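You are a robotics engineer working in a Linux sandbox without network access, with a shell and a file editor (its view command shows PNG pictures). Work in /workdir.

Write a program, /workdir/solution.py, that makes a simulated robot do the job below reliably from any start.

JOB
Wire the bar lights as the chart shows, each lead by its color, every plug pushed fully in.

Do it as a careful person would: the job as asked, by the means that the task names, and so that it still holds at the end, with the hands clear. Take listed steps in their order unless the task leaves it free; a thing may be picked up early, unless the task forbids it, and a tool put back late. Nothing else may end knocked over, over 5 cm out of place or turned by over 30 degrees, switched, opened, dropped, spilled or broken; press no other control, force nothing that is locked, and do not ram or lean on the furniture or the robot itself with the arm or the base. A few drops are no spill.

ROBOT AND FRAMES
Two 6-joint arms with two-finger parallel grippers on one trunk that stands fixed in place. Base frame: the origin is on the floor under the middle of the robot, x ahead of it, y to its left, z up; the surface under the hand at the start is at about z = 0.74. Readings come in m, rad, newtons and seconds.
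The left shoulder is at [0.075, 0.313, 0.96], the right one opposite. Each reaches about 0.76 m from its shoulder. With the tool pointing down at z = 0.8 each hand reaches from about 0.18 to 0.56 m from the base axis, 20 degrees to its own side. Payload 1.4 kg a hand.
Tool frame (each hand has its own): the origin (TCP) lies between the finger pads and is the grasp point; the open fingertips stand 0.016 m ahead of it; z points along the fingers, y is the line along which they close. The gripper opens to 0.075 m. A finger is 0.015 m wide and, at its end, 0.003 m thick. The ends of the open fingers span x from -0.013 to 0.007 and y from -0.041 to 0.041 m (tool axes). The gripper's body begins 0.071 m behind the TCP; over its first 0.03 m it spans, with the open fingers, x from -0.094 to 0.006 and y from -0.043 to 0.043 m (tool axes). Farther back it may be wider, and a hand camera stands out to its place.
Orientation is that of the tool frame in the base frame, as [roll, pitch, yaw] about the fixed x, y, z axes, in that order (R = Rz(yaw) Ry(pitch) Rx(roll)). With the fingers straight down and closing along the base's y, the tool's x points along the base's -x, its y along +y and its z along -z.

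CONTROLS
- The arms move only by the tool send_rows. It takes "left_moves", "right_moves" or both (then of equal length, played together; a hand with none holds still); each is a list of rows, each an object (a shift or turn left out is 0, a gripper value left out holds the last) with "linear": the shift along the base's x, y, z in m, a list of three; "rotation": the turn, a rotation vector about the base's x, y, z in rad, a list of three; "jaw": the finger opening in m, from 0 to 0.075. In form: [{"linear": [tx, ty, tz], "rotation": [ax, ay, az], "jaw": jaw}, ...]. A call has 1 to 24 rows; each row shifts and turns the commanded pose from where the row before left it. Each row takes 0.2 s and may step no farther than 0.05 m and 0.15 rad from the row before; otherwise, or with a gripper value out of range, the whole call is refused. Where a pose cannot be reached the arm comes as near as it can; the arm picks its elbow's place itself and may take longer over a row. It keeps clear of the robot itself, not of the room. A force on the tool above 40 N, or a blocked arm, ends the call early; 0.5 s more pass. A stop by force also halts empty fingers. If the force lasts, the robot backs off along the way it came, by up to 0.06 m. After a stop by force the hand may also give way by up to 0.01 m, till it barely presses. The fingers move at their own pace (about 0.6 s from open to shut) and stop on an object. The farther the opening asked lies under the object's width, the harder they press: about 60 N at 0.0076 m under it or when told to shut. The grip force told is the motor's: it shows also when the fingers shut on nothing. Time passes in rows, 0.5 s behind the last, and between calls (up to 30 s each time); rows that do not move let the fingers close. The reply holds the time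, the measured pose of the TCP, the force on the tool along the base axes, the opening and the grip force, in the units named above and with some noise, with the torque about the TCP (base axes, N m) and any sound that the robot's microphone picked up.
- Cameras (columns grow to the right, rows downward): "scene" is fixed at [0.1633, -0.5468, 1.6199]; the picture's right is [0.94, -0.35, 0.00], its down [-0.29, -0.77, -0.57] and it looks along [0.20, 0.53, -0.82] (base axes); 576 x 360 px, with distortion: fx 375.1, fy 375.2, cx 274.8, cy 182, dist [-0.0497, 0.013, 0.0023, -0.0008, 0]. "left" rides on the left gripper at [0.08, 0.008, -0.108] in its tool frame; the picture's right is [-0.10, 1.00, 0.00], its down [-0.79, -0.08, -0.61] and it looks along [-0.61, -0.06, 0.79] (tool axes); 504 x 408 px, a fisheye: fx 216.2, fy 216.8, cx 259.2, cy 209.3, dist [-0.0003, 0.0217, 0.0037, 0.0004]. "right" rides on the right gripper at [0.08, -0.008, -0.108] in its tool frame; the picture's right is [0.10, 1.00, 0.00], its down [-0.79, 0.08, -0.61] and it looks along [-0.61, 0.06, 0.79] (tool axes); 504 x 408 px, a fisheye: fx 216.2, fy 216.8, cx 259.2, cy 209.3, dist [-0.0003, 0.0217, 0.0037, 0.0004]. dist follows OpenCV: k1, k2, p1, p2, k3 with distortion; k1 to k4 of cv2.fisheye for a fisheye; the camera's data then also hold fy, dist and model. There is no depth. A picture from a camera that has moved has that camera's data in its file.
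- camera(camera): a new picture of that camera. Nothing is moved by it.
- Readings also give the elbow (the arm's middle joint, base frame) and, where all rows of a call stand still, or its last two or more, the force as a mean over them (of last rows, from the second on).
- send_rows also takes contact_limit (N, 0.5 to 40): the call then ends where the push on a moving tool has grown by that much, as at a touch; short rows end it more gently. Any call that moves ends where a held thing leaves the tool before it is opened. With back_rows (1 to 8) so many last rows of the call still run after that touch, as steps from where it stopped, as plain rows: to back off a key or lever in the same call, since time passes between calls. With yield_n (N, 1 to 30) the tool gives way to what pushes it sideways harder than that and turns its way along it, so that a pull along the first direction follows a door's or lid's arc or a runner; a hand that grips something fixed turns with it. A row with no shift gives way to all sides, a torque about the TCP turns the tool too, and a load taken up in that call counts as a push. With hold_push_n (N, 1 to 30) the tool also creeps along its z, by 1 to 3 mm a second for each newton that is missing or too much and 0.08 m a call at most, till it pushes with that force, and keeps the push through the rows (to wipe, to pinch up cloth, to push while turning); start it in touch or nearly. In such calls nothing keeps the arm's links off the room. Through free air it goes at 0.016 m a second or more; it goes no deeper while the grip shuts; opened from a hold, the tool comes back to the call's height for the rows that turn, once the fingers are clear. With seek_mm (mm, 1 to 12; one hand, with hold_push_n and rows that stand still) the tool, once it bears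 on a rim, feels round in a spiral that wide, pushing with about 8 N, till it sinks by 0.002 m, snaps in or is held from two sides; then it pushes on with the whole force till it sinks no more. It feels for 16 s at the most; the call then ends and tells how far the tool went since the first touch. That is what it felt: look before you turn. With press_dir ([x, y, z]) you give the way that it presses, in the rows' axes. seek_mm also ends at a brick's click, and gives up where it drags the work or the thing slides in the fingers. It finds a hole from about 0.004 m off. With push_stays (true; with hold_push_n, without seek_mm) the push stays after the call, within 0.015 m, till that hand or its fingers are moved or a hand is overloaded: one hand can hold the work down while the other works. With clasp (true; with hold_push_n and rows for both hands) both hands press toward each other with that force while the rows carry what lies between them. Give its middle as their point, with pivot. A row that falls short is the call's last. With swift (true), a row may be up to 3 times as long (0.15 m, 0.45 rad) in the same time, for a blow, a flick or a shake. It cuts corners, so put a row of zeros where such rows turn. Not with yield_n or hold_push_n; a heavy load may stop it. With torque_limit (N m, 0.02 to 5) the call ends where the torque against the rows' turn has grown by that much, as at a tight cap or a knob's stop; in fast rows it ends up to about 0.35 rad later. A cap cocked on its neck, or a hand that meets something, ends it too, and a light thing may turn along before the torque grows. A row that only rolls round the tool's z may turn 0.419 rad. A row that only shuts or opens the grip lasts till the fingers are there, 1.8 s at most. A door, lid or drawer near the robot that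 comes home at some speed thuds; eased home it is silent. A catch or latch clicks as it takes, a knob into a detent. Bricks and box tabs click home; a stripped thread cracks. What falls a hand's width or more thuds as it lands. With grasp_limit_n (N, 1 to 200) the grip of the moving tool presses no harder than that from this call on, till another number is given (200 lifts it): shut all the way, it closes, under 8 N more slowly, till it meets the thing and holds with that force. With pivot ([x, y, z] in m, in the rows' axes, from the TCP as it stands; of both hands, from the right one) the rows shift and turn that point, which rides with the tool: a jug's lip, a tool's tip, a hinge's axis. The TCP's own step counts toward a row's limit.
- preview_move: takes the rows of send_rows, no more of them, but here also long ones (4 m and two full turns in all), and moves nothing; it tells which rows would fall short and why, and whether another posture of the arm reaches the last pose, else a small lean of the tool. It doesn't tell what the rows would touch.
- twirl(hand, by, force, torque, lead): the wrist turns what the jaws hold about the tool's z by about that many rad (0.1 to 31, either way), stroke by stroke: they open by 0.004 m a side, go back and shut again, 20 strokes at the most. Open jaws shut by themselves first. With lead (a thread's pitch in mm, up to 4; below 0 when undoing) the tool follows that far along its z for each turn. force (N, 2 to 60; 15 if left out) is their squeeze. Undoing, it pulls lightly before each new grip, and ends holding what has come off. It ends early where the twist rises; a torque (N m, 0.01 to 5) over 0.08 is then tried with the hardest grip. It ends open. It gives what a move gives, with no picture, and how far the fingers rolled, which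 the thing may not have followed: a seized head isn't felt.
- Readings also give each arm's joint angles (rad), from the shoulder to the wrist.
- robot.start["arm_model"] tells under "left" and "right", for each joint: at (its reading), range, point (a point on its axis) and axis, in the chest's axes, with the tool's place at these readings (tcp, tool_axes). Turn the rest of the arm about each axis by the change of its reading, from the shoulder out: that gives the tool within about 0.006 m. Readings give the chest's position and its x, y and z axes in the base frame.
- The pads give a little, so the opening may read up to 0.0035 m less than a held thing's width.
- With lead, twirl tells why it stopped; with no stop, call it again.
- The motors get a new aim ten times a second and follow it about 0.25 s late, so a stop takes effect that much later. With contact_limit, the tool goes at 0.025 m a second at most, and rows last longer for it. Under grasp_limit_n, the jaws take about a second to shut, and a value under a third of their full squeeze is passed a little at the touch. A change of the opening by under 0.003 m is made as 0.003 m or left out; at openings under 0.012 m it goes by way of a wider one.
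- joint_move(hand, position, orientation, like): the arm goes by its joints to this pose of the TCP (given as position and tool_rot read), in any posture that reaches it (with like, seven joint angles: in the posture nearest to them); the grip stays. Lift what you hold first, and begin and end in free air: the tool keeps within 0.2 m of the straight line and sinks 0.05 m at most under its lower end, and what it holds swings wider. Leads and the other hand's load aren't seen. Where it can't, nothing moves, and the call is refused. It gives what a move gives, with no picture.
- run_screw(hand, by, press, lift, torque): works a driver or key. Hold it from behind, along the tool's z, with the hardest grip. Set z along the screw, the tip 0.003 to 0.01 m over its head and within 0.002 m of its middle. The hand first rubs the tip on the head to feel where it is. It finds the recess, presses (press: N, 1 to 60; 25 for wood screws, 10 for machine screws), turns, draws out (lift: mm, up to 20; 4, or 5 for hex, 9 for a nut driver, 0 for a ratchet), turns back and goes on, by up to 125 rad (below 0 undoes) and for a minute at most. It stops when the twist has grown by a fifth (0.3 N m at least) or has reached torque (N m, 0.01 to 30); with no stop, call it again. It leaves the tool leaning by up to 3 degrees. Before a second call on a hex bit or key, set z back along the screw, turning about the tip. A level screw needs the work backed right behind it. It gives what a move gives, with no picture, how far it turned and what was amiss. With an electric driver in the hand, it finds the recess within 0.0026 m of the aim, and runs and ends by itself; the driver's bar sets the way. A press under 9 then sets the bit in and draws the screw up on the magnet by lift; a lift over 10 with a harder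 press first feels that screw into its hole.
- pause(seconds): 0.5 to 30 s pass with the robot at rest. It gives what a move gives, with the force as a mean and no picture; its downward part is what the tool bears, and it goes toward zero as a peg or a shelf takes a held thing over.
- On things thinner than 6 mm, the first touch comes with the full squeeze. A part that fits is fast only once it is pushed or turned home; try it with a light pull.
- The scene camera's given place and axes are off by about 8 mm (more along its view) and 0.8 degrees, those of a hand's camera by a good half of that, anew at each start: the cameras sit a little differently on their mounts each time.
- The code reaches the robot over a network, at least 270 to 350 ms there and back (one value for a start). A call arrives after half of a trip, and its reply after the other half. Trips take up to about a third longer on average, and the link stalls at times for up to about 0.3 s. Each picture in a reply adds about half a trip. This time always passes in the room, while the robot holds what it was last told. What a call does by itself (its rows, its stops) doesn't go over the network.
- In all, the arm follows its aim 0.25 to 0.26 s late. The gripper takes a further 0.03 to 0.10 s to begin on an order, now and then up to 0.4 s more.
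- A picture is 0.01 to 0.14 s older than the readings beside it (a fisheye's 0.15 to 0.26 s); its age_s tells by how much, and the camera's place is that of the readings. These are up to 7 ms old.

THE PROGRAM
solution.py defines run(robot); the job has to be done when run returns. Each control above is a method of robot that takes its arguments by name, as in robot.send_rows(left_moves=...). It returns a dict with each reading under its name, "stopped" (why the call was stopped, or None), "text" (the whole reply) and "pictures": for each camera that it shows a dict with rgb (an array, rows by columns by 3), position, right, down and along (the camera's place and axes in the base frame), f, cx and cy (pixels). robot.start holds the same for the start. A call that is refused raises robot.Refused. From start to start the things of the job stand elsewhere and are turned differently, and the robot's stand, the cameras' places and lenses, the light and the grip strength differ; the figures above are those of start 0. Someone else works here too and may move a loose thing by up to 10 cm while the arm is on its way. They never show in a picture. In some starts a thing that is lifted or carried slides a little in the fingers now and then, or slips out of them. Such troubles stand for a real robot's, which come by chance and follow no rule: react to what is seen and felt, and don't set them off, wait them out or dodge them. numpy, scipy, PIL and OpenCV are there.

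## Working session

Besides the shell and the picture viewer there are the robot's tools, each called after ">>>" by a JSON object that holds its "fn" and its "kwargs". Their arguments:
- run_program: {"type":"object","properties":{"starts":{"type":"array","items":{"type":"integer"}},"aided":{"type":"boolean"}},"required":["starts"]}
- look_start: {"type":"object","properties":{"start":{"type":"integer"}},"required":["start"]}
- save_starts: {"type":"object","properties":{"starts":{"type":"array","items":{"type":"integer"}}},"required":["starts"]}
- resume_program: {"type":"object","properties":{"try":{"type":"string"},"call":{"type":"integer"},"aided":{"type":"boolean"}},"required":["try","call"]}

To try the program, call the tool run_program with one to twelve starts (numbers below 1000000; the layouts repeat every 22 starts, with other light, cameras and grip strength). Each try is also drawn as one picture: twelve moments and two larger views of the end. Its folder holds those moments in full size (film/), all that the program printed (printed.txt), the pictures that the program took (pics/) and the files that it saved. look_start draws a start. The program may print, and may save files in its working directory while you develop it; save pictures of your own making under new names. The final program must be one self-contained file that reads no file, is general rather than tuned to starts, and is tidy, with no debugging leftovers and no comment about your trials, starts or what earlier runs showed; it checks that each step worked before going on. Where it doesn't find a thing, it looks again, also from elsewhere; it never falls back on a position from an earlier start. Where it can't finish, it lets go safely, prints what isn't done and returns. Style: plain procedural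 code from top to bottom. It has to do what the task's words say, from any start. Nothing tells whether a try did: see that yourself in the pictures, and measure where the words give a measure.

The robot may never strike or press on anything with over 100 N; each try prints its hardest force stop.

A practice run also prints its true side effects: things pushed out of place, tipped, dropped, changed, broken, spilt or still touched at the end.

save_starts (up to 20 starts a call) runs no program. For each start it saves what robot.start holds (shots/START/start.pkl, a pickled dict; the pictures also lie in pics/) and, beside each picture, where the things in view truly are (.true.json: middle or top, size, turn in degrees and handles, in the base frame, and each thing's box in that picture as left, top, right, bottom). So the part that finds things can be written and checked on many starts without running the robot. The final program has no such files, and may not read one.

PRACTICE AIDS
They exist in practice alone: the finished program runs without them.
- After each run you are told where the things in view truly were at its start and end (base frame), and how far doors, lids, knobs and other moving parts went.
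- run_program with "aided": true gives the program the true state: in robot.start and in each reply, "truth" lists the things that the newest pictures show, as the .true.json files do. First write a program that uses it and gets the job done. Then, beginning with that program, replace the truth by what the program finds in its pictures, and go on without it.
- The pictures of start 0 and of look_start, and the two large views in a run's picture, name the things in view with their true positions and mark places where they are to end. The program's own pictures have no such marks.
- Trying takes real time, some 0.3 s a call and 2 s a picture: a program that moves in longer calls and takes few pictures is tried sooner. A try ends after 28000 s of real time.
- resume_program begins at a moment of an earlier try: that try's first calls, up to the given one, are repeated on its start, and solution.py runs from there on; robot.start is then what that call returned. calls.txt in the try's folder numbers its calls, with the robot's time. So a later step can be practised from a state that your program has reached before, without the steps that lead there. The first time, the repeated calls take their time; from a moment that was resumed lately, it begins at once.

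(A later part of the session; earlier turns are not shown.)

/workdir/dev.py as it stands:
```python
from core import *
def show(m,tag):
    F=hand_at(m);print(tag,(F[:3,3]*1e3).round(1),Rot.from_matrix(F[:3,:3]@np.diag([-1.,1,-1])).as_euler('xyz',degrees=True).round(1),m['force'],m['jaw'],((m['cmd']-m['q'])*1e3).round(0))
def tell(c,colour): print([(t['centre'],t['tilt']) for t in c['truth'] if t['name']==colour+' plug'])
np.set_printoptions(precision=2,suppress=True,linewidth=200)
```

```bash
cd /workdir/s; cat p4_plugs.py p5_grip.py
```

```text
# ---------------------------------------------------------------- finding plugs

COLOURS = ['black', 'yellow', 'green', 'red', 'blue']
# A plug's frame lies in the middle of its body, with x along the pin.
BODY = np.array([(x * a, y * b, z * c) for x, y, z in product((-1, 1), repeat=3)
                 for a, b, c in ((12.5, 5, 5), (11.5, 6, 5), (11.5, 5, 6))]) * MM
RING = np.array([(0, np.cos(t), np.sin(t)) for t in np.arange(8) * np.pi / 4])
BOOT = np.r_[RING * .004 - .0125 * X, RING * .003 - .023 * X]
STUB = np.r_[RING * .002 - .023 * X, RING * .002 - .031 * X]
PIN_TIP = .0225 * X
# The table is mapped in cells of a millimetre, at the height of a lying plug's axis.
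CORNER = np.array([-.2, -.44])
GRID = np.dstack([*(np.mgrid[:440, :840] * MM + CORNER[:, None, None]), np.full((440, 840), .006)])
CLUTTER = {colour: np.zeros((440, 840), bool) for colour in COLOURS}    # where each lead was last seen
LOOSE = {colour: [] for colour in COLOURS}                              # its loose plugs: pose, doubt (mm)


def cells(points):
    return np.clip(np.int32(np.rint((points[..., :2] - CORNER) / MM)), 0, [439, 839])


def cast(eye, points):
    """Where these points appear on the table's map from a camera at eye."""
    return (eye + (points - eye) * (eye[2] - .006) / np.maximum(eye[2] - points[:, 2:], .01))[:, :2]


def tints(rgb):
    """How surely each pixel has each lead's colour, for colours given relative to the table's."""
    r, g, b = np.moveaxis(rgb, -1, 0)
    hues = np.clip([(np.minimum(r, 1.25 * g) - b) / (r + .15) / .5 - .25, (g - np.maximum(r, b)) / (g + .15) / .4,
                    (r - np.maximum(1.3 * g, b)) / (r + .15) / .55, (b - np.maximum(r, g)) / (b + .15) / .45], 0, 1)
    dark = np.clip((.58 - rgb.max(-1)) / .26, 0, 1) * np.clip(1.4 - 2 * hues.max(0), 0, 1)
    return np.concatenate([dark[None], hues])


def table_view(picture):
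    """Lays the picture on the table's map: its tints, and each cell's blur (mm; inf where it is hidden)."""
    eye = picture['eye'][:3, 3]
    uv = project(picture, picture['eye'], GRID)
    distance = np.linalg.norm(GRID - eye, axis=-1)
    blur = np.float32(distance / picture['f'] * np.sqrt(distance / (eye[2] - .006)) / MM)
    hidden = np.uint8((sample(picture['free'], uv) < .9) | (GRID[..., 1] > .383))
    solids = [np.array(list(product(*zip(low, high)))) for low, high in list(OBSTACLES[:13]) + seated_plugs()]
    solids.append(np.array([(CHART_FOOT + z * CHART_LEAN, y, z) for y in (-.21, .21) for z in (0, .9 * eye[2])]))
    for corners in solids:
        outline = (cast(eye, corners) - CORNER)[:, ::-1] / MM
        cv2.fillConvexPoly(hidden, cv2.convexHull(np.int32(outline)), 1)
    blur[cv2.dilate(hidden, np.ones((3, 3))) > 0] = np.inf
    rgb = sample(np.float32(picture['rgb']), uv, cv2.INTER_CUBIC)
    table = rgb[(blur < 3) & (GRID[..., 0] > -.17)][::7]
    picture['white'] = np.median(table, 0) if len(table) > 300 else np.percentile(picture['rgb'], 85, (0, 1))
    picture.update(tints=dict(zip(COLOURS, tints(rgb / np.float32(picture['white'] + 1)))), blur=blur)


def outside(corners, points):
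    """How far the points lie outside the corners' convex outline; negative inside."""
    hull = corners[cv2.convexHull(np.float32(corners), returnPoints=False)[:, 0]]
    normals = (np.roll(hull, -1, 0) - hull)[:, ::-1] * [1, -1]
    normals /= np.linalg.norm(normals, axis=1)[:, None] + 1e-12
    return (points @ normals.T - (hull * normals).sum(1)).max(1)


def lying(x, y, yaw, rise=0, tilt=0):
    return frame([x, y, .006 + rise], turn(yaw * Z) @ turn(-tilt * Y))


def patch(picture, colour, spot, half):
    """The camera's place, and the cells in view about this spot with their tint."""
    i, j = cells(spot)
    window = np.s_[max(0, i - half):i + half + 1, max(0, j - half):j + half + 1]
    shown = np.isfinite(picture['blur'][window])
    return picture['eye'][:3, 3], GRID[window][shown][:, :2], picture['tints'][colour][window][shown]


def beyond(x, eye, points):
    """How far (mm) cells lie outside a plug's outline. x: the outline's growth, then the arguments of lying."""
    plug = lying(*x[1:])
    return np.min([outside(cast(eye, place(plug, part)), points) for part in (BODY, BOOT, STUB)], 0) / MM - x[0]


def tint_misfit(x, patches, soft):
    parts = [.5 - .5 * np.tanh(beyond(x, eye, points) / soft) - tint for eye, points, tint in patches]
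    return np.concatenate(parts + [np.multiply(x, [2, 0, 0, 0, 60, 8][:len(x)])])


def fit_outline(x, patches, band, soft):
    """The plug near x that explains the tints best, the misfit, and how many cells it rests on."""
    near = [abs(beyond(x, eye, points)) < band for eye, points, _ in patches]
    patches = [(eye, points[k], tint[k]) for (eye, points, tint), k in zip(patches, near)]
    fit = least_squares(tint_misfit, x, args=(patches, soft), x_scale=[1, MM, MM, .08, MM, .08][:len(x)],
                        loss='soft_l1', f_scale=.3, max_nfev=8)
    return fit.x, np.sqrt(np.mean(fit.fun ** 2)) + .1 * max(0, abs(fit.x[0]) - 1), min(k.sum() for k in near)


def fit_lying(picture, colour, spot):
    patches = [patch(picture, colour, spot, 36)]
    x = min(([0, *spot, yaw] for yaw in np.arange(16) * np.pi / 8), key=lambda x: (tint_misfit(x, patches, 2) ** 2).sum())
    x = min((fit_outline(np.add(x, [0, 0, 0, flip]), patches, 7, 2)[0] for flip in (0, np.pi)),
            key=lambda x: (tint_misfit(x, patches, 1.5) ** 2).sum())
    x, misfit, count = fit_outline(x, patches, 3, 1)
    return lying(*x[1:]), misfit, min(1, count / 600)


def fit_raised(pictures, colour, plug):
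    """A plug that the first picture shows from above, fitted to all the pictures with its height left free."""
    eye, spot = pictures[0]['eye'][:3, 3], plug[:3, 3]
    patches = [patch(picture, colour, spot[:2], 60) for picture in pictures]
    guesses = [[0, *(spot + (eye - spot) * rise / (eye[2] - .006))[:2], yaw_of(plug), rise, 0] for rise in np.arange(-.004, .033, .004)]
    x = min(guesses, key=lambda x: (tint_misfit(x, patches, 2) ** 2).sum())
    x, misfit, count = fit_outline(fit_outline(x, patches, 6, 2)[0], patches, 3, 1)
    say('raised', np.array(x) * [1, 1e3, 1e3, 57, 1e3, 57], round(misfit, 2), count)  #DEV
    tilt = np.interp(x[5], [-1, -.2, -.1, .17, .27, 1], [-1, -.2, 0, 0, .27, 1])      # a slight tilt is only noise
    return lying(*x[1:4], max(x[4], -.002), tilt) if misfit < .45 and count > 150 else None


def note_plugs(picture):
    """Brings the map and the list of loose plugs up to date from a picture."""
    table_view(picture)
    blur = picture['blur']
    for colour, tint in picture['tints'].items():
        CLUTTER[colour][blur < 2] = tint[blur < 2] > (.8 if colour == 'black' else .45)
        if list(SEATED.values()).count(colour) == 2:
            CLUTTER[colour][GRID[..., 0] > -.01] = False
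            continue
        thick = cv2.morphologyEx(np.uint8((tint > .5) & (blur < 2.1)), cv2.MORPH_OPEN, cv2.getStructuringElement(cv2.MORPH_ELLIPSE, (8, 8)))
        _, _, sizes, middles = cv2.connectedComponentsWithStats(thick)
        found = []
        for size, middle in zip(sizes[1:], middles[1:]):
            if 120 < size[4] < 1200 and max(size[2:4]) < 70:
                spot = middle[::-1] * MM + CORNER
                pose, misfit, share = fit_lying(picture, colour, spot)
                picture.setdefault('fits', []).append((colour, pose, misfit, share, blur[tuple(cells(spot))], size[4]))  #DEV
                twice = any(np.linalg.norm(pose[:3, 3] - other[:3, 3]) < .01 for other, _ in found)
                in_the_open = clearance(place(pose, np.outer([-.023, 0, .02], X))) > -.001
                if misfit < .45 and share > .3 and in_the_open and not twice:
                    found.append((pose, min(2, blur[tuple(cells(spot))]) / min(1, share + .15) ** 2 + 2 * (misfit > .3)))
        for pose, old_doubt in LOOSE[colour]:
            same = [k for k, (new, _) in enumerate(found) if np.linalg.norm(new[:3, 3] - pose[:3, 3]) < .02]
            if same and found[same[0]][1] > max(1.3, old_doubt):
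                found[same[0]] = pose, old_doubt
            elif not same and blur[tuple(cells(place(pose, BODY)).T)].max() > 1.6:
                found.append((pose, old_doubt))
        LOOSE[colour] = found


def other_leads(colour):
    return np.any([taken for other, taken in CLUTTER.items() if other != colour], 0)


def buried(colour):
    """How many cells of other leads lie in the gaps of this one, as they do where they cross over it."""
    bridged = cv2.morphologyEx(np.uint8(CLUTTER[colour]), cv2.MORPH_CLOSE, np.ones((7, 31)))
    return ((bridged > CLUTTER[colour]) & other_leads(colour)).sum()


AREA = np.array(list(product([-.18, -.155, -.13, -.105, -.08, -.055, -.03, -.008, .066, .085, .11, .135, .16, .18],
                             np.arange(-.39, .37, .025), [.006])))


def find_plugs(robot, colour, count):
    """Looks about, first where they are suspected, till count loose plugs of this colour are seen well."""
    unseen = np.ones(len(AREA))
    for enough in [1.8] * 4 + [5] * 10:
        if sum(doubt < enough for _, doubt in LOOSE[colour]) >= count or unseen.max() < .6:
            break
        interest = 1. + 3 * cv2.dilate(np.uint8(CLUTTER[colour]), np.ones((41, 41)))[tuple(cells(AREA).T)]
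        for pose, doubt in LOOSE[colour]:
            interest += 60 * (doubt >= 1.8) * (np.linalg.norm(AREA - pose[:3, 3], axis=1) < .04)
        arm, q = best_view(AREA, interest * unseen ** 3 + 1e-6)
        travel(robot, arm, q, OPENING)
        picture = look(robot, arm)
        note_plugs(picture)
        unseen = np.minimum(unseen, 1 - sharpness(picture, picture['free'], picture['eye'], AREA))
    return [pose for pose, doubt in sorted(LOOSE[colour], key=lambda seen: seen[1]) if doubt < 5][:count]


# ---------------------------------------------------------------- taking plugs up and laying them down

FINGERTIP = np.array([.0005, 0, .016])
# Grips on a lying plug: from the pin's side (1) or the cord's (0), pitch, roll about the plug.
GRIPS = list(product([0], (30, 24, 38, 12, 0), range(-35, 36, 5))) + list(product([1], (0, 12, 24), range(-35, 36, 5)))
PLAIN_GRIP = (0, 30, 0)


def fit_to_insert(grip):
    return grip[0] == 0 and grip[1] > 20 and abs(grip[2]) <= 15


def grip_on(plug, grip, above=0):
    """The tool's pose for this grip: the fingertips level with the plug's underside, or that much above it."""
    back, pitch, roll = grip
    axes = turn(np.radians(roll) * X)
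    hand = frame([.002 if back else -.004, .003 * axes[2, 1], 0], axes) @ hand_pose([0, 0, 0], 180 * back, pitch) @ frame(-FINGERTIP)
    tips = np.concatenate([finger_points(OPENING, side)[0] for side in (-1, 1)])
    return plug @ shifted(hand, (above - .006 - place(hand, tips)[:, 2].min()) * axes[:, 2] / axes[2, 2])


def held_by(grip):
    """Where a plug taken with this grip lies in the tool's frame."""
    return np.linalg.inv(grip_on(lying(0, 0, 0), (*grip[:2], 0))) @ lying(0, 0, 0)


def before_socket(socket, held, distance):
    """The tool's pose at which the held plug's pin points at the socket from this distance."""
    return frame([-distance, SOCKETS[socket], HOLE_HEIGHT] - PIN_TIP) @ np.linalg.inv(held)


def can_insert(arm, socket, grip):
    poses = [before_socket(socket, held_by(grip), distance) for distance in (.04, -.025)]
    return fit_to_insert(grip) and reaches(arm, poses, .12)


def room_for(plug, grip):
    return clearance(place(grip_on(plug, grip), gripper_points(OPENING)))


def crowded(plug, colour):
    """Whether another lead lies where the fingertips have to go."""
    spots = place(plug, np.array(list(product(np.arange(-11, 8), (-14, -12, -10, -8, 8, 10, 12, 14), [0]))) * MM)
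    return other_leads(colour)[tuple(cells(spots).T)].sum() > 4


def best_grip(plug, colour, socket, worst=12.):
    """The cheapest way to take a plug that is to go to the socket, as cost, arm and grip; None where there is none."""
    options, tight = [], crowded(plug, colour)
    for arm in ARMS.values():
        serves = {pitch: can_insert(arm, socket, (0, pitch, 0)) for pitch in (0, 12, 24, 30, 38)}
        for grip in GRIPS:
            cost = abs(grip[2]) / 24 + (grip[2] / 18) ** 2 + abs(grip[1] - 30 * (1 - grip[0])) / 50
            cost += 2 * (not (fit_to_insert(grip) and serves[grip[1]]))
            options.append((cost + 2 * tight + (arm['side'] > 0) * (plug[0, 3] > .03), arm, grip))
    best = None
    for cost, arm, grip in sorted(options, key=lambda option: option[0]):
        if cost >= worst:
            break
        room = room_for(plug, grip)
        cost += max(0, .005 - room) / .002
        if cost < worst and room > 0 and reaches(arm, [grip_on(plug, grip), grip_on(plug, grip, .045)]):
            best, worst = (cost, arm, grip), cost
    return best


def holding(arm):
    return .007 < arm['jaw'] < .0165


def overhead_view(arm, plug, yaw):
    """Joint readings from which the hand's camera looks down on the plug, with the hand turned about by yaw."""
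    options, free, mount = [], unhidden(arm, OPENING, 8), mount_of(arm)
    for _ in range(900):
        aside, height = RNG.normal(0, .04, 2), RNG.uniform(.15, .24)
        angles = RNG.uniform([-115, -5, -15], [115, 35, 15])
        hand = hand_pose([0, 0, 0], *angles)
        hand[:3, 3] = plug[:3, 3] + [*aside, height] - (hand @ mount)[:3, 3]
        if sharpness(arm['lens'], free, hand @ mount, place(plug, 2.4 * BODY * [1, 1, 0])).min() > .5:
            options.append((np.linalg.norm(aside) * 10 + height * 5 + abs((angles[0] - yaw + 180) % 360 - 180) / 150, hand))
    for _, hand in sorted(options, key=lambda option: option[0]):
        if headroom(hand, OPENING) > .025 and reaches(arm, [hand]):
            return joints_for(arm, hand)


def look_again(robot, arm, colour, plug):
    """A picture from where the hand is, and the plug as it shows there; None where it is no longer there."""
    picture = look(robot, arm)
    LOOSE[colour] = [(pose, max(doubt, 3) if pose is plug else doubt) for pose, doubt in LOOSE[colour]]
    note_plugs(picture)
    near = [pose for pose, _ in LOOSE[colour] if np.linalg.norm(gap(pose, plug) * [1, 1, 1, 0, 0, .05]) < .03]
    return picture, near[0] if near else None


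def can_take(arm, plug, grip):
    return plug is not None and room_for(plug, grip) > -.002 and reaches(arm, [grip_on(plug, grip, up) for up in (0, .045)], .02)


def forget(colour, plug):
    LOOSE[colour] = [(pose, doubt) for pose, doubt in LOOSE[colour] if np.linalg.norm(pose[:2, 3] - plug[:2, 3]) > .02]


def sink(robot, arm, hand, beyond):
    """Lowers the tool to this pose, aiming so far beyond it, and farther where friction keeps it from getting there."""
    for _ in range(3):
        glide(robot, arm, [shifted(hand, beyond * hand[:3, 2])], .3)
        short = hand_at(arm)[2, 3] - hand[2, 3]
        say('sink', round(short * 1e3, 1), arm['force'])  #DEV
        if short < .0015 or arm['force'][2] > 3:
            break
        beyond += .7 * short + .001


def close_on(robot, arm, plug, grip, above):
    """Comes down around the plug, keeping the fingertips that far off the table, and shuts the fingers."""
    glide(robot, arm, [grip_on(plug, grip, .018)])
    settle(robot, arm, grip_on(plug, grip, .018), .002, 3)
    sink(robot, arm, grip_on(plug, grip, above), .003 - above)
    if abs(grip[2]) > 15:
        set_jaw(robot, arm, .016)
        sink(robot, arm, grip_on(plug, grip, above - .002), .005)
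    say('down', plug[:3, :3].T @ gap(hand_at(arm), grip_on(plug, grip))[:3] * 1e3, above, arm['force'])  #DEV
    set_jaw(robot, arm, 0)
    say('shut', plug[:3, :3].T @ gap(hand_at(arm), grip_on(plug, grip))[:3] * 1e3, arm['jaw'])  #DEV


def take(robot, arm, colour, plug, grip):
    """Looks at the plug from two sides, grips it and lifts it. False where it has moved or the grip fails."""
    pictures = []
    if travel(robot, arm, overhead_view(arm, plug, np.degrees(yaw_of(plug)) + 180 * grip[0]), OPENING):
        picture, plug = look_again(robot, arm, colour, plug)
        pictures.append(picture)
    if not can_take(arm, plug, grip) or not travel(robot, arm, joints_for(arm, grip_on(plug, grip, .045), margin=0), OPENING):
        return False
    if pictures:
        pictures.append(look(robot, arm))
        table_view(pictures[1])
        raised = fit_raised(pictures, colour, plug)
    else:
        raised = look_again(robot, arm, colour, plug)[1]
    if raised is not None and not can_take(arm, raised, grip):
        raised = lying(*raised[:2, 3], yaw_of(raised), raised[2, 3] - .006)
        if not can_take(arm, raised, grip):
            return False
    forget(colour, plug)
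    if raised is None:
        return False
    above = .003 * crowded(raised, colour)
    close_on(robot, arm, raised, grip, above)
    if not holding(arm) or (above and arm['jaw'] > .0135):      # missed, or another cord is caught too
        set_jaw(robot, arm, OPENING)
    glide(robot, arm, [grip_on(raised, grip, .045)], .4)
    if not holding(arm):
        LOOSE[colour].append((plug, 6.))
    return holding(arm)


def resting_place(arm, grip, colour, socket, other, wish):
    """A clear spot near wish where this hand can lay its plug down and from which the plug can be put in."""
    free = cv2.distanceTransform(np.uint8(~other_leads(colour)), cv2.DIST_L2, 3) * MM
    tether = .35 if colour in SEATED.values() else .48          # a loose lead may be dragged along
    options, usable = [], []
    for x, y, yaw in RNG.uniform([-.14, wish[1] - .15, -2.3], [-.045, wish[1] + .15, 2.3], (2000, 3)):
        plug = lying(x, y, yaw)
        along = place(plug, np.outer([.015, 0, -.015, -.05, -.11], X))
        away = complex(*plug[:2, 3] - other[:2])
        if along[3, 0] > -.175 and along[4, 0] < -.035 and -.38 < y < .33 and abs(away) < tether:
            bend = np.angle(away / np.exp(1j * yaw))
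            cost = np.linalg.norm(plug[:2, 3] - wish[:2]) / .1 + abs(bend) + abs(yaw) / 2
            cost += max(0, .028 - free[tuple(cells(along[:3]).T)].min()) / .003
            options.append((cost, plug, .7 * np.degrees(bend) * (abs(away) > .28)))     # a stretched cord turns its plug back
    for _, plug, spring in sorted(options, key=lambda option: option[0]):
        if len(usable) < 80 and reaches(arm, [grip_on(plug, grip), grip_on(plug, grip, .05)]) and room_for(plug, grip) > .005:
            usable.append(plug)
            if all(best_grip(plug @ frame([0, 0, 0], heading(off)), colour, socket, .6) for off in (spring + 12, spring - 12)):
                return plug
    return min(usable, key=lambda plug: abs(yaw_of(plug)), default=lying(-.1, arm['side'] * .15, np.pi * grip[0]))


def lay_down(robot, arm, colour, grip, plug):
    """Lowers the held plug to the table at this pose and leaves it there."""
    say('rest', plug[:2, 3] * 1e3, np.degrees(yaw_of(plug)).round())  #DEV
    travel(robot, arm, joints_for(arm, grip_on(plug, grip, .05), margin=0), pace=.6)
    glide(robot, arm, [grip_on(plug, grip, .001)], .4)
    set_jaw(robot, arm, OPENING)
    glide(robot, arm, [grip_on(plug, grip, .05)], .4)
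    LOOSE[colour].append((plug, 6.))


def carry_over(robot, arm, grip, colour, other):
    """Hoists a whole lead by the held plug and sets its other end down before the bar. Gives that end's place."""
    hand, path = hand_at(arm), [arm['q']]
    way = np.r_[(other - hand[:3, 3])[:2], 0]
    for angle in np.radians([15, 30, 45, 60, 75]):
        spot = hand[:3, 3] + way * .7 * (1 - np.cos(angle)) + .49 * np.sin(angle) * Z
        path.append(nearest(arm, frame(np.minimum(spot, [.13, 1, 1]), hand[:3, :3]), path[-1], .01))
    axes = grip_on(lying(0, 0, np.radians(100 if grip[0] else 50)), grip)[:3, :3]
    seed = np.array([arm['side'] * .6, .7, 1.4, .5, 1.57, 0])
    for y in np.arange(-.35, 0, .03):
        landing, down = np.array([-.095, y, 0]), [seed]
        for height, ahead in ((.47, 0), (.4, 0), (.33, 0), (.27, .04), (.2, .11)):
            for _ in range(2):
                droop = .045 * (hand_at(arm, down[-1]) @ held_by(grip))[:3, 0] * [1, 1, 0]
                spot = landing + droop + [0, ahead, height]
                q = nearest(arm, frame(spot, axes), down[-1], .01)
                down[-1] = q
            down.append(q)
            if np.linalg.norm(hand_at(arm, q)[:3, 3] - spot) > .02:
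                break
        else:
            break
    say('over', hand_at(arm, path[-1])[:3, 3] * 1e3, landing * 1e3, (hand_at(arm, down[0]) @ held_by(grip))[:3, 0])  #DEV
    LOOSE[colour] = [(lying(*landing[:2], -np.pi / 2), 9.)]
    CLUTTER[colour][:] = False
    for stretch, pace in ((path[1:], .6), (down[:1], .5), (down[1:-1], .4)):
        if holding(arm):
            drive(robot, arm, stretch, pace)
    return landing


def rake(robot, colour, plug):
    """Drags a plug that the fingers cannot get around toward open table, by pressing on its top."""
    way = np.array([.115 if plug[0, 3] > .03 else -.09, np.clip(plug[1, 3], -.33, .3), plug[2, 3]]) - plug[:3, 3]
    way /= np.linalg.norm(way) + 1e-9
    options = []
    for yaw, pitch, roll, off in RNG.uniform([-100, 0, -35, -.002], [100, 35, 35, .006], (2500, 4)):
        hand = hand_pose(plug[:3, 3] + off * way + .008 * Z, yaw, pitch, roll) @ frame(-FINGERTIP)
        room = min(.006, clearance(place(hand, gripper_points(0))))
        cost = off / .003 - room / .002 + abs(yaw) / 90 + abs(pitch - 16) / 40 + abs(roll) / 20
        options += [(cost - arm['side'] * plug[1, 3], arm, hand) for arm in ARMS.values() if room > 0]
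    for _, arm, hand in sorted(options, key=lambda option: option[0]):
        if reaches(arm, [hand, shifted(hand, .05 * Z)]):
            say('rake', arm['name'], hand[:3, 2])  #DEV
            travel(robot, arm, joints_for(arm, shifted(hand, .05 * Z)), 0)
            glide(robot, arm, [shifted(hand, .008 * Z)])
            settle(robot, arm, shifted(hand, .008 * Z), .0015, 3)
            sink(robot, arm, shifted(hand, -.004 * Z), .003)
            path = [arm['q']]
            for stroke in (0, .012, .024, .036):
                path.append(nearest(arm, shifted(hand, stroke * way - .011 * Z), path[-1], .01))
            drive(robot, arm, path[1:], .15)
            say('raked', gap(hand_at(arm), hand)[:3] * 1e3, arm['force'])  #DEV
            drive(robot, arm, [nearest(arm, shifted(hand_at(arm), .05 * Z), arm['q'], .01)], .4)
            forget(colour, plug)
            LOOSE[colour].append((shifted(plug, .015 * way), 6.))
            return True
    return False


def cord_spots(colour):
    """Poses along the lead's cord, wherever the map shows a clean piece of it."""
    points, spots = GRID[CLUTTER[colour]][:, :2], []
    for point in points[::20]:
        near = points[np.linalg.norm(points - point, axis=1) < .018]
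        spreads, ways = np.linalg.eigh(np.cov(near.T, bias=True))
        if len(near) > 70 and spreads[0] < .0022 ** 2 and spreads[1] > .009 ** 2:
            spots.append(lying(*near.mean(0), np.arctan(ways[1, 1] / (ways[0, 1] + 1e-9))))
    return spots


def lost_end(colour, known):
    """Where the cord goes out of sight, other than at the known end; None where no cord is seen."""
    points = np.array([spot[:3, 3] for spot in cord_spots(colour)])

    def lopsided(point):
        near = points[np.linalg.norm(points - point, axis=1) < .05]
        return min(np.linalg.norm(near.mean(0) - point), np.linalg.norm(point - known) / 8)

    return max(points, key=lopsided, default=None)


def cord_grip(colour, socket, end):
    """A spot on the cord a little way from this end, with the arm and grip to take it by."""
    for spot in sorted(cord_spots(colour), key=lambda spot: abs(np.linalg.norm(spot[:3, 3] - end) - .06))[:40]:
        way = not crowded(spot, colour) and best_grip(spot, colour, socket, 4 if spot[0, 3] < 0 else 8)
        if way:
            return spot, way[1], way[2]
    return None, None, None


def tug(robot, colour, socket, end):
    """Pulls an end that cannot be gripped or seen out to open table by its cord."""
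    spot, arm, grip = cord_grip(colour, socket, end)
    if arm and travel(robot, arm, overhead_view(arm, spot, np.degrees(yaw_of(spot))), OPENING):
        note_plugs(look(robot, arm))
        spot, arm, grip = cord_grip(colour, socket, end)
    if not arm or not travel(robot, arm, joints_for(arm, grip_on(spot, grip, .045), margin=0), OPENING):
        return False
    close_on(robot, arm, spot, grip, 0)
    start, hand = spot[:3, 3], hand_at(arm)
    low, high = (.1, .14) if start[0] > .03 else (-.14, -.08)
    shift = np.clip(start + .08 * (start - end) / np.linalg.norm(start - end), [low, -.33, .006], [high, .3, .006]) - start
    say('tug', arm['name'], grip, start * 1e3, shift * 1e3, arm['jaw'])  #DEV
    if arm['jaw'] < .006:
        drive(robot, arm, [nearest(arm, shifted(hand, step), arm['q'], .02) for step in (.02 * Z, shift + .02 * Z, shift + .005 * Z)], .3)
    set_jaw(robot, arm, OPENING)
    drive(robot, arm, [nearest(arm, shifted(hand_at(arm), .06 * Z), arm['q'], .02)], .4)
    LOOSE[colour] = [(lying(*(end + shift)[:2], 0), 9.)]
    return True
```

```bash
cd /workdir/s; cat p6_insert.py p9_main.py dev.py x2.py
```

```text
# ---------------------------------------------------------------- plugging in

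TOUCH = 5                      # N
GIVE = .0017                   # how much farther the readings go than the pin does, under that touch
SEAT = -.0135                  # where the middle of a plug lies when it is home
TOP_EDGES = np.array([[-.0125, 0, .0064], [.0122, 0, .006]])
# Mixtures of red, green and blue that fall off where a plug of each colour ends.
HUES = dict(black=(-.3, -.3, -.3), yellow=(.6, .4, -1), green=(-.7, 1, -.3), red=(1, -.6, -.4), blue=(-.6, -.4, 1))
# The firm pushes, as forces row by row. Each eases off again before its call ends.
PUSHES = [np.interp(range(25), rows, forces) for rows, forces in (
    ((0, 10, 16, 23), (TOUCH, 20, 21, TOUCH)), ((0, 6, 10, 12, 14, 20), (TOUCH, 19, 20, 28, 20, TOUCH)))]
AIMS = [0, 0, .0015, -.0015]   # how far above the socket's middle the pin is aimed, try by try


def top_edges(arm, picture, colour):
    """The picture rows at which the held plug's top face, which has a pale sheen, begins and ends."""
    rows = np.arange(-25, 50, .25)
    near, far = project(picture, mount_of(arm), place(held_by(PLAIN_GRIP), TOP_EDGES))
    strip = near + rows[:, None, None] * (far - near) / (far - near)[1] + np.outer(np.arange(-4, 5), [1, 0])
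    rgb = np.median(sample(np.float32(picture['rgb']) / 255, strip, cv2.INTER_CUBIC), 1).clip(0)
    grey, pale, hue = [gaussian_filter1d(v, 2.2) for v in (rgb.mean(1), rgb.min(1), rgb @ HUES[colour])]
    options = []
    for i, j in product(argrelmax(np.gradient(grey))[0], argrelmax(-np.gradient(hue))[0]):
        if 8 < i < 200 and 10 < j - i < 96 and j < len(rows) - 10:
            sheen = np.log((pale[i + 5] + .05) / (pale[i - 7] + .05))
            fall = hue[j - 6] - hue[j + 8]
            if hue[i + 4:j - 4].min() > hue[j + 8] + .2 * fall:
                options.append((max(sheen, 0) * fall, i, j))
    score, i, j = max(options, default=(0, 0, 0))
    say('edges', near[1] + rows[[i, j]], round(score, 3))  #DEV
    return near[1] + rows[[i, j]] if score > .03 else None


def held_pose(arm, grip, edges, felt):
    """The plug's pose in the tool's frame, from those rows and, if known, the pin's tip as a touch has felt it."""
    nominal, mount = held_by(grip), mount_of(arm)

    def pose(x):
        return nominal @ frame([x[0] * .002, 0, x[1] * .0015], heading(0, x[2] * 3))

    def misfit(x):
        seen = [] if edges is None else (project(arm['lens'], mount, place(pose(x), TOP_EDGES))[:, 1] - edges) / .25
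        return np.r_[x, seen, [] if felt is None else (place(pose(x), PIN_TIP) - felt) @ nominal[:3, 0] / .0004]

    return pose(least_squares(misfit, np.zeros(3)).x)


def pin_from(arm, held, socket):
    """Where the pin's tip is, measured from the socket's mouth."""
    return place(hand_at(arm) @ held, PIN_TIP) - [0, SOCKETS[socket], HOLE_HEIGHT]


def push(robot, arm, held, forces):
    """Presses the pin ahead with these forces, one a row. The soft joints are led by the torque each has to bear."""
    hand = hand_at(arm)
    lever = place(hand @ held, PIN_TIP) - hand[:3, 3]
    lead = forward(arm, arm['q'])[1].T @ np.r_[X, np.cross(lever, X)] / STIFFNESS
    path = [arm['command'] + (force - forces[0]) * lead for force in forces]
    send(robot, arm, rows_through(arm, path))
    arm['command'] = arm['q'] if arm['cut short'] else path[-1]


def nose_in(robot, arm, held, socket, aside):
    """Feeds the pin toward the socket in short steps, mending its aim at each, till something holds it back."""
    stuck = 0
    for distance in (.011, .006, .002, -.002, -.005, -.008):
        glide(robot, arm, [shifted(before_socket(socket, held, distance), aside)], .2)
        tip = pin_from(arm, held, socket)
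        say('  nose', distance * 1e3, (tip - aside) * 1e3)  #DEV
        stuck += tip[0] < min(-distance - .002, .005) and distance < .003
        if stuck > (np.linalg.norm((tip - aside)[1:]) > .0018) or not holding(arm):
            break


def drive_home(robot, arm, held, socket):
    """Pushes the pin in from a touch and eases off. Tells how much deeper it got, and whether the plug is home."""
    push(robot, arm, held, np.linspace(0, TOUCH, 7))
    first, gain, home = pin_from(arm, held, socket), 0, False
    say('touch', first * 1e3, arm['force'])  #DEV
    HEARD.discard('snap')
    for forces in PUSHES:
        if home or arm['cut short'] or not holding(arm):
            break
        push(robot, arm, held, forces)
        gain = pin_from(arm, held, socket)[0] - first[0]
        home = 'snap' in HEARD
        say('push', pin_from(arm, held, socket) * 1e3, round(gain * 1e3, 1), home, arm['force'], gap(hand_at(arm), before_socket(socket, held, 0))[3:] * 57)  #DEV
        if not .0023 < gain < .009:
            break
    if not arm['cut short']:
        push(robot, arm, held, np.linspace(TOUCH, 0, 5))
    return first[0], gain, home


def leave_socket(robot, arm):
    set_jaw(robot, arm, OPENING)
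    for shift in ([-.015, 0, .05], [0, 0, .03]):
        glide(robot, arm, [shifted(hand_at(arm), shift)], .4)


def draw_out(robot, arm, held, socket, anchor):
    """Lifts the cord clear of the table and away from the bar, so that its loop comes to lie off the sockets."""
    plug = frame([-.18, SOCKETS[anchor] + .1 * np.sign(SOCKETS[socket] - SOCKETS[anchor]), .21])
    seed = joints_for(arm, before_socket(socket, held, .04), margin=0)
    travel(robot, arm, nearest(arm, plug @ np.linalg.inv(held), seed, .03), pace=.6)


def show_plug(robot, arm, held, colour, socket):
    """Looks at the held plug against the chart's white paper. Gives the rows of its top face."""
    plug = frame([-.055, np.clip(SOCKETS[socket], -.17, .17), .125])
    travel(robot, arm, joints_for(arm, plug @ np.linalg.inv(held), margin=0), pace=.6)
    return top_edges(arm, look(robot, arm), colour) if holding(arm) else None


def plug_in(robot, arm, colour, socket, grip):
    """Puts the held plug into the socket and lets go of it. False where it has to be taken anew."""
    held, felt, edges = held_by(grip), None, None
    for anchor in [s for s in SEATED if SEATED[s] == colour and abs(SOCKETS[s] - SOCKETS[socket]) < .15]:
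        draw_out(robot, arm, held, socket, anchor)
    for attempt, up in enumerate(AIMS):
        before, edges = edges, show_plug(robot, arm, held_by(grip), colour, socket)
        if before is None or edges is None or abs(edges - before).max() > 1.5:
            felt = None
        held = held_pose(arm, grip, edges, felt)
        slip = gap(np.linalg.inv(held_by(grip)) @ held, np.eye(4))
        say('held', slip[[0, 2, 4]] * [1e3, 1e3, 57])  #DEV
        if not holding(arm) or (edges is None and attempt) or (abs(slip[[0, 2, 4]]) > [.006, .005, .22 if attempt else .3]).any():
            return False
        glide(robot, arm, [shifted(before_socket(socket, held, .025), .04 * Z), before_socket(socket, held, .02)])
        picture = look(robot, arm)
        LOG.append(('held', colour, socket, held))  #DEV
        learn_from(arm, picture, picture['eye'])
        drift = (hand_at(arm) @ held - picture['eye'] @ np.linalg.inv(mount_of(arm)) @ held)[:3, 3]
        nose_in(robot, arm, held, socket, drift * [0, 1, 1] + up * Z)
        depth, gain, home = drive_home(robot, arm, held, socket)
        if home:
            leave_socket(robot, arm)
            SEATED[socket] = colour
            return True
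        felt = place(held, PIN_TIP - (depth - GIVE) * X) if gain < .0013 else felt
        glide(robot, arm, [shifted(hand_at(arm), shift) for shift in ([-.02, 0, 0], [-.03, 0, .04])], .3)
    return False


# ---------------------------------------------------------------- checking

def stands_out(picture, colour, socket):
    """How far the plug stands out of the socket; inf where it is not there."""
    eye, points, tint = patch(picture, colour, np.array([-.02, SOCKETS[socket]]), 26)
    options = []
    for out, aside in product(np.arange(-3, 11, .5) * MM, np.arange(-3, 4) * MM):
        edge = beyond([0, SEAT - out, SOCKETS[socket] + aside, 0, HOLE_HEIGHT - .006], eye, points)
        inside = .5 - .5 * np.tanh(edge)
        options.append((inside @ (.5 - tint), out, tint[edge < -1].sum() / max(100, (edge < -1).sum())))
    _, out, filled = min(options)
    say('out', socket, round(out * 1e3, 1), round(filled, 2))  #DEV
    return out if filled > .7 else np.inf


def survey(robot, sockets):
    """Looks down on these plugs, and tells how far each stands out. Only those that are home stay in SEATED."""
    y = np.mean([SOCKETS[socket] for socket in sockets])
    arm = min(ARMS.values(), key=lambda arm: abs(arm['points'][0, 1] + arm['errors'][13] - y))
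    travel(robot, arm, nearest(arm, hand_pose([.04, y, .12], 0, 30), np.array([0, .7, 1.4, .5, 1.57, 0])), OPENING)
    picture = look(robot, arm)
    learn_from(arm, picture, picture['eye'])
    colours = {socket: SEATED.pop(socket) for socket in sockets}
    table_view(picture)
    outs = {socket: stands_out(picture, colour, socket) for socket, colour in colours.items()}
    SEATED.update({socket: colours[socket] for socket in sockets if outs[socket] < .0025})
    return arm, outs


def press_again(robot, arm, colour, socket, out):
    """Grips a plug that hangs part way in its socket and pushes it home."""
    plug = frame([SEAT - out, SOCKETS[socket], HOLE_HEIGHT])
    if travel(robot, arm, joints_for(arm, grip_on(plug, PLAIN_GRIP, .04)), OPENING):
        settle(robot, arm, grip_on(plug, PLAIN_GRIP, .018), .0015)
        settle(robot, arm, grip_on(plug, PLAIN_GRIP), .0015, 2)
        set_jaw(robot, arm, 0)
        drive_home(robot, arm, held_by(PLAIN_GRIP), socket)
        leave_socket(robot, arm)
    SEATED[socket] = colour


def check_plugs(robot, chart):
    """Looks at every plug that was put in, and presses those again that are not fully home."""
    names = list(SOCKETS)
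    for group in (names[:3], names[3:7], names[7:]):
        for last in (False, False, True):
            sockets = [socket for socket in group if socket in SEATED]
            arm, outs = survey(robot, sockets) if sockets else (None, {})
            loose = [socket for socket in sockets if socket not in SEATED and outs[socket] < .01]
            if last or not loose:
                break
            for socket in loose:
                press_again(robot, arm, chart[socket], socket, outs[socket])


# ---------------------------------------------------------------- the job

def read_chart(robot):
    """The colour that belongs in each socket, by the plugs that the chart draws; None where it cannot be made out."""
    for name, y, z in (('right', -.02, .23), ('left', .02, .23), ('left', .08, .2), ('right', -.08, .2)):
        arm, options = ARMS[name], []
        travel(robot, arm, joints_for(arm, hand_pose([.02, y, z], 0, 60)), OPENING)
        picture = look(robot, arm)
        for back, aside, up in product(np.arange(-6, 19, 6) * MM, np.arange(-24, 25, 2) * MM, np.arange(-4, 5, 4) * MM):
            spots = [[(CHART_FOOT + back + CHART_LEAN * row, CHART_SCALE * middle + aside + across, row)
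                      for row in CHART_ROW + up + np.array([-.005, 0, .005]) for across in (-.002, 0, .002, .012)]
                     for middle in SOCKETS.values()]
            rgb = sample(np.float32(picture['rgb']), project(picture, picture['eye'], np.array(spots)))
            paper = np.median(rgb[:, 3::4], (0, 1)) + 1
            likes = np.repeat(tints(np.delete(rgb, np.s_[3::4], 1) / paper).mean(2), 2, 0).T
            choice = linear_sum_assignment(-likes)[1]
            options.append((likes[range(10), choice].min(), [COLOURS[k // 2] for k in choice]))
        surety, colours = max(options)
        say('chart', round(surety, 2), colours)  #DEV
        if surety > .5:
            return dict(zip(SOCKETS, colours))


def choose_plug(colour, plugs, sockets, hoist):
    """The plug to be taken next and its socket, with the arm and grip for it (None where there is no way)."""
    options = []
    for plug, socket in zip(plugs, sockets[:1] * 2 if hoist else sockets):
        cost, arm, grip = best_grip(plug, colour, socket) or (20, None, None)
        options.append((cost if hoist else abs(plug[1, 3] - SOCKETS[socket]), plug, socket, arm, grip))
    say('==', colour, [(o[1][:2, 3] * 1e3, np.degrees(yaw_of(o[1])).round(), round(o[0], 2), o[3] and o[3]['name'], o[4]) for o in options])  #DEV
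    return min(options, key=lambda option: option[0])[1:]


def wire(robot, colour, ends):
    """Brings a lead's plugs into its two sockets, the left plug into the left one."""
    misses = 0
    for _ in range(12):
        sockets = [socket for socket in ends if socket not in SEATED]
        if not sockets:
            break
        known = [np.array([-.03, SOCKETS[socket], 0]) for socket in ends if socket in SEATED]
        plugs = sorted(find_plugs(robot, colour, len(sockets)), key=lambda plug: -plug[1, 3])
        misses += 1
        if not plugs:
            end = lost_end(colour, (known + [Z])[0])
            if misses > 3 or end is None or not tug(robot, colour, sockets[0], end):
                break
            continue
        hoist = len(sockets) == 2 and (len(plugs) < 2 or max(plug[0, 3] for plug in plugs) > .03)
        plug, socket, arm, grip = choose_plug(colour, plugs, sockets, hoist)
        if misses % 4 == 0 and tug(robot, colour, socket, plug[:3, 3]):
            continue
        if arm is None:
            if not rake(robot, colour, plug) and not tug(robot, colour, socket, plug[:3, 3]):
                break
            continue
        if not take(robot, arm, colour, plug, grip):
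            continue
        misses, level, wish = 0, (*grip[:2], 0), plug[:3, 3]
        other = (known + [p[:3, 3] for p in plugs if p is not plug] + [place(plug, -.3 * X)])[0]
        if hoist:
            other = carry_over(robot, arm, level, colour, other)
            wish = other + .35 * Y
        if holding(arm) and can_insert(arm, socket, grip) and plug_in(robot, arm, colour, socket, level):
            note_plugs(look(robot, arm))
        elif holding(arm):
            lay_down(robot, arm, colour, level, resting_place(arm, level, colour, socket, other, wish))
        LOOSE[colour] = [(pose, max(doubt, 3)) for pose, doubt in LOOSE[colour]]
    return all(socket in SEATED for socket in ends)


def covered(colour, ends):
    """How many loose plugs of other leads this lead's loop would come to lie on."""
    low, high = sorted(SOCKETS[socket] for socket in ends)
    return sum(plug[0, 3] < 0 and low - .03 < plug[1, 3] < high + .04
               for other in COLOURS if other != colour for plug, _ in LOOSE[other])


def next_lead(robot, waiting, ends):
    """Leads before the bar come first, of crossing leads the upper one, and else one that will not cover a plug."""
    front = [colour for colour in waiting
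             if any(plug[0, 3] < 0 for plug in find_plugs(robot, colour, sum(s not in SEATED for s in ends[colour])))]
    say('buried', [(c, buried(c), covered(c, ends[c])) for c in waiting], front)  #DEV
    return min(front or waiting, key=lambda colour: (max(12, buried(colour)), covered(colour, ends[colour])))


def wire_all(robot, chart):
    """Wires lead after lead. One that gives trouble, or is pulled out again, gets up to three turns."""
    ends = {colour: [socket for socket in chart if chart[socket] == colour] for colour in COLOURS}
    setbacks = dict.fromkeys(COLOURS, 0)
    for _ in range(12):
        waiting = [colour for colour in COLOURS if setbacks[colour] < 3 and not all(s in SEATED for s in ends[colour])]
        if not waiting:
            break
        fewest = min(setbacks[colour] for colour in waiting)
        colour = next_lead(robot, [colour for colour in waiting if setbacks[colour] == fewest], ends)
        setbacks[colour] += not wire(robot, colour, ends[colour])
        if 'pop' in HEARD or len(waiting) == 1:
            HEARD.clear()
            check_plugs(robot, chart)


def run(robot):
    SEATED.clear()
    for colour in COLOURS:
        LOOSE[colour], CLUTTER[colour][:] = [], False
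    for name in ('left', 'right'):
        ARMS[name] = new_arm(robot.start, name)
    if not all(study_bar(robot, arm) for arm in ARMS.values()):
        print('The bar was not found.')
    elif chart := read_chart(robot):
        wire_all(robot, chart)
    else:
        print('The chart could not be read.')
    for arm in ARMS.values():
        park(robot, arm)
    missing = [socket for socket in SOCKETS if socket not in SEATED]
    print('Not done: no plug is home in ' + ', '.join(missing) if missing else 'All ten plugs are home.')


import pickle, time, traceback
np.set_printoptions(precision=1, suppress=True, linewidth=200)
LOG = []
TEXT = []
def say(*a): TEXT.append(' '.join(map(str, a)))
def state(arm): return {k: np.copy(arm[k]) for k in ('q', 'slack', 'errors', 'jaw', 'command')}
def log_move(arm, reply):
    extra = [l for l in reply['text'].split('\n') if not l.startswith(('left_', 'right_', 'chest', 'time', 'left joints', 'right joints', 'stops so far', 'stopped in'))]
    if extra or reply['stopped']: say('  !', reply['time'], reply['stopped'], extra)
    LOG.append(('move', arm['name'], {k: v for k, v in reply.items() if k not in ('text', 'truth')}, state(arm)))
def log_picture(arm, picture, reply):
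    say('  pic', sum(e[0] == 'pic' for e in LOG), 'call', sum(e[0] in ('pic', 'move') for e in LOG) + 1, arm['name'])
    LOG.append(('pic', arm['name'], dict(picture), state(arm), reply.get('truth'), dict(SEATED)))
def dump(robot):
    pickle.dump((LOG, ARMS, robot.start), open('log.pkl', 'wb')); open('say.txt', 'w').write('\n'.join(TEXT))
def show(arm, tag):
    F = hand_at(arm); say(tag, F[:3, 3] * 1e3, Rotation.from_matrix(F[:3, :3] @ np.diag([-1., 1, -1])).as_euler('xyz', degrees=True), arm['force'], arm['jaw'])
job = run
def run(robot):
    try: job(robot)
    except Exception: print(traceback.format_exc()[-900:])
    print('seated', len(SEATED), 'takes', sum(t.startswith('shut') for t in TEXT), 'pushes', sum(t.startswith('touch') for t in TEXT))
    dump(robot)
def restore(d, n):
    """State as at picture number n of try d."""
    L, A, S = pickle.load(open('/workdir/runs/%s/log.pkl' % d, 'rb'))
    ARMS.update(A)
    k = [i for i, e in enumerate(L) if e[0] == 'pic'][n]
    for e in L[:k + 1]:
        if e[0] in ('pic', 'move'): ARMS[e[1]].update(e[3], jaw=float(e[3]['jaw']), parked=e[1] != L[k][1])
    for a in ARMS.values(): a['parked'] = a['name'] != L[k][1]
    SEATED.update(L[k][5])
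    return ARMS[L[k][1]]

_send = send
DROPS = []
DICE = np.random.default_rng(int(time.time() * 1e3) % 2 ** 31)
def send(robot, arm, rows):
    if holding(arm) and len(rows) > 5 and len(DROPS) < 5 and not any('jaw' in r for r in rows) and DICE.random() < .3:
        k = DICE.integers(1, len(rows))
        z = hand_at(arm)[2, 3] + sum(r.get('linear', [0, 0, 0])[2] for r in rows[:k])
        if z > .05:
            _send(robot, arm, rows[:k] + [{'jaw': .04}]); _send(robot, arm, [{'jaw': 0}])
            DROPS.append(1); say('DROP', hand_at(arm)[:3, 3] * 1e3); arm['cut short'] = True
            return
    _send(robot, arm, rows)
```

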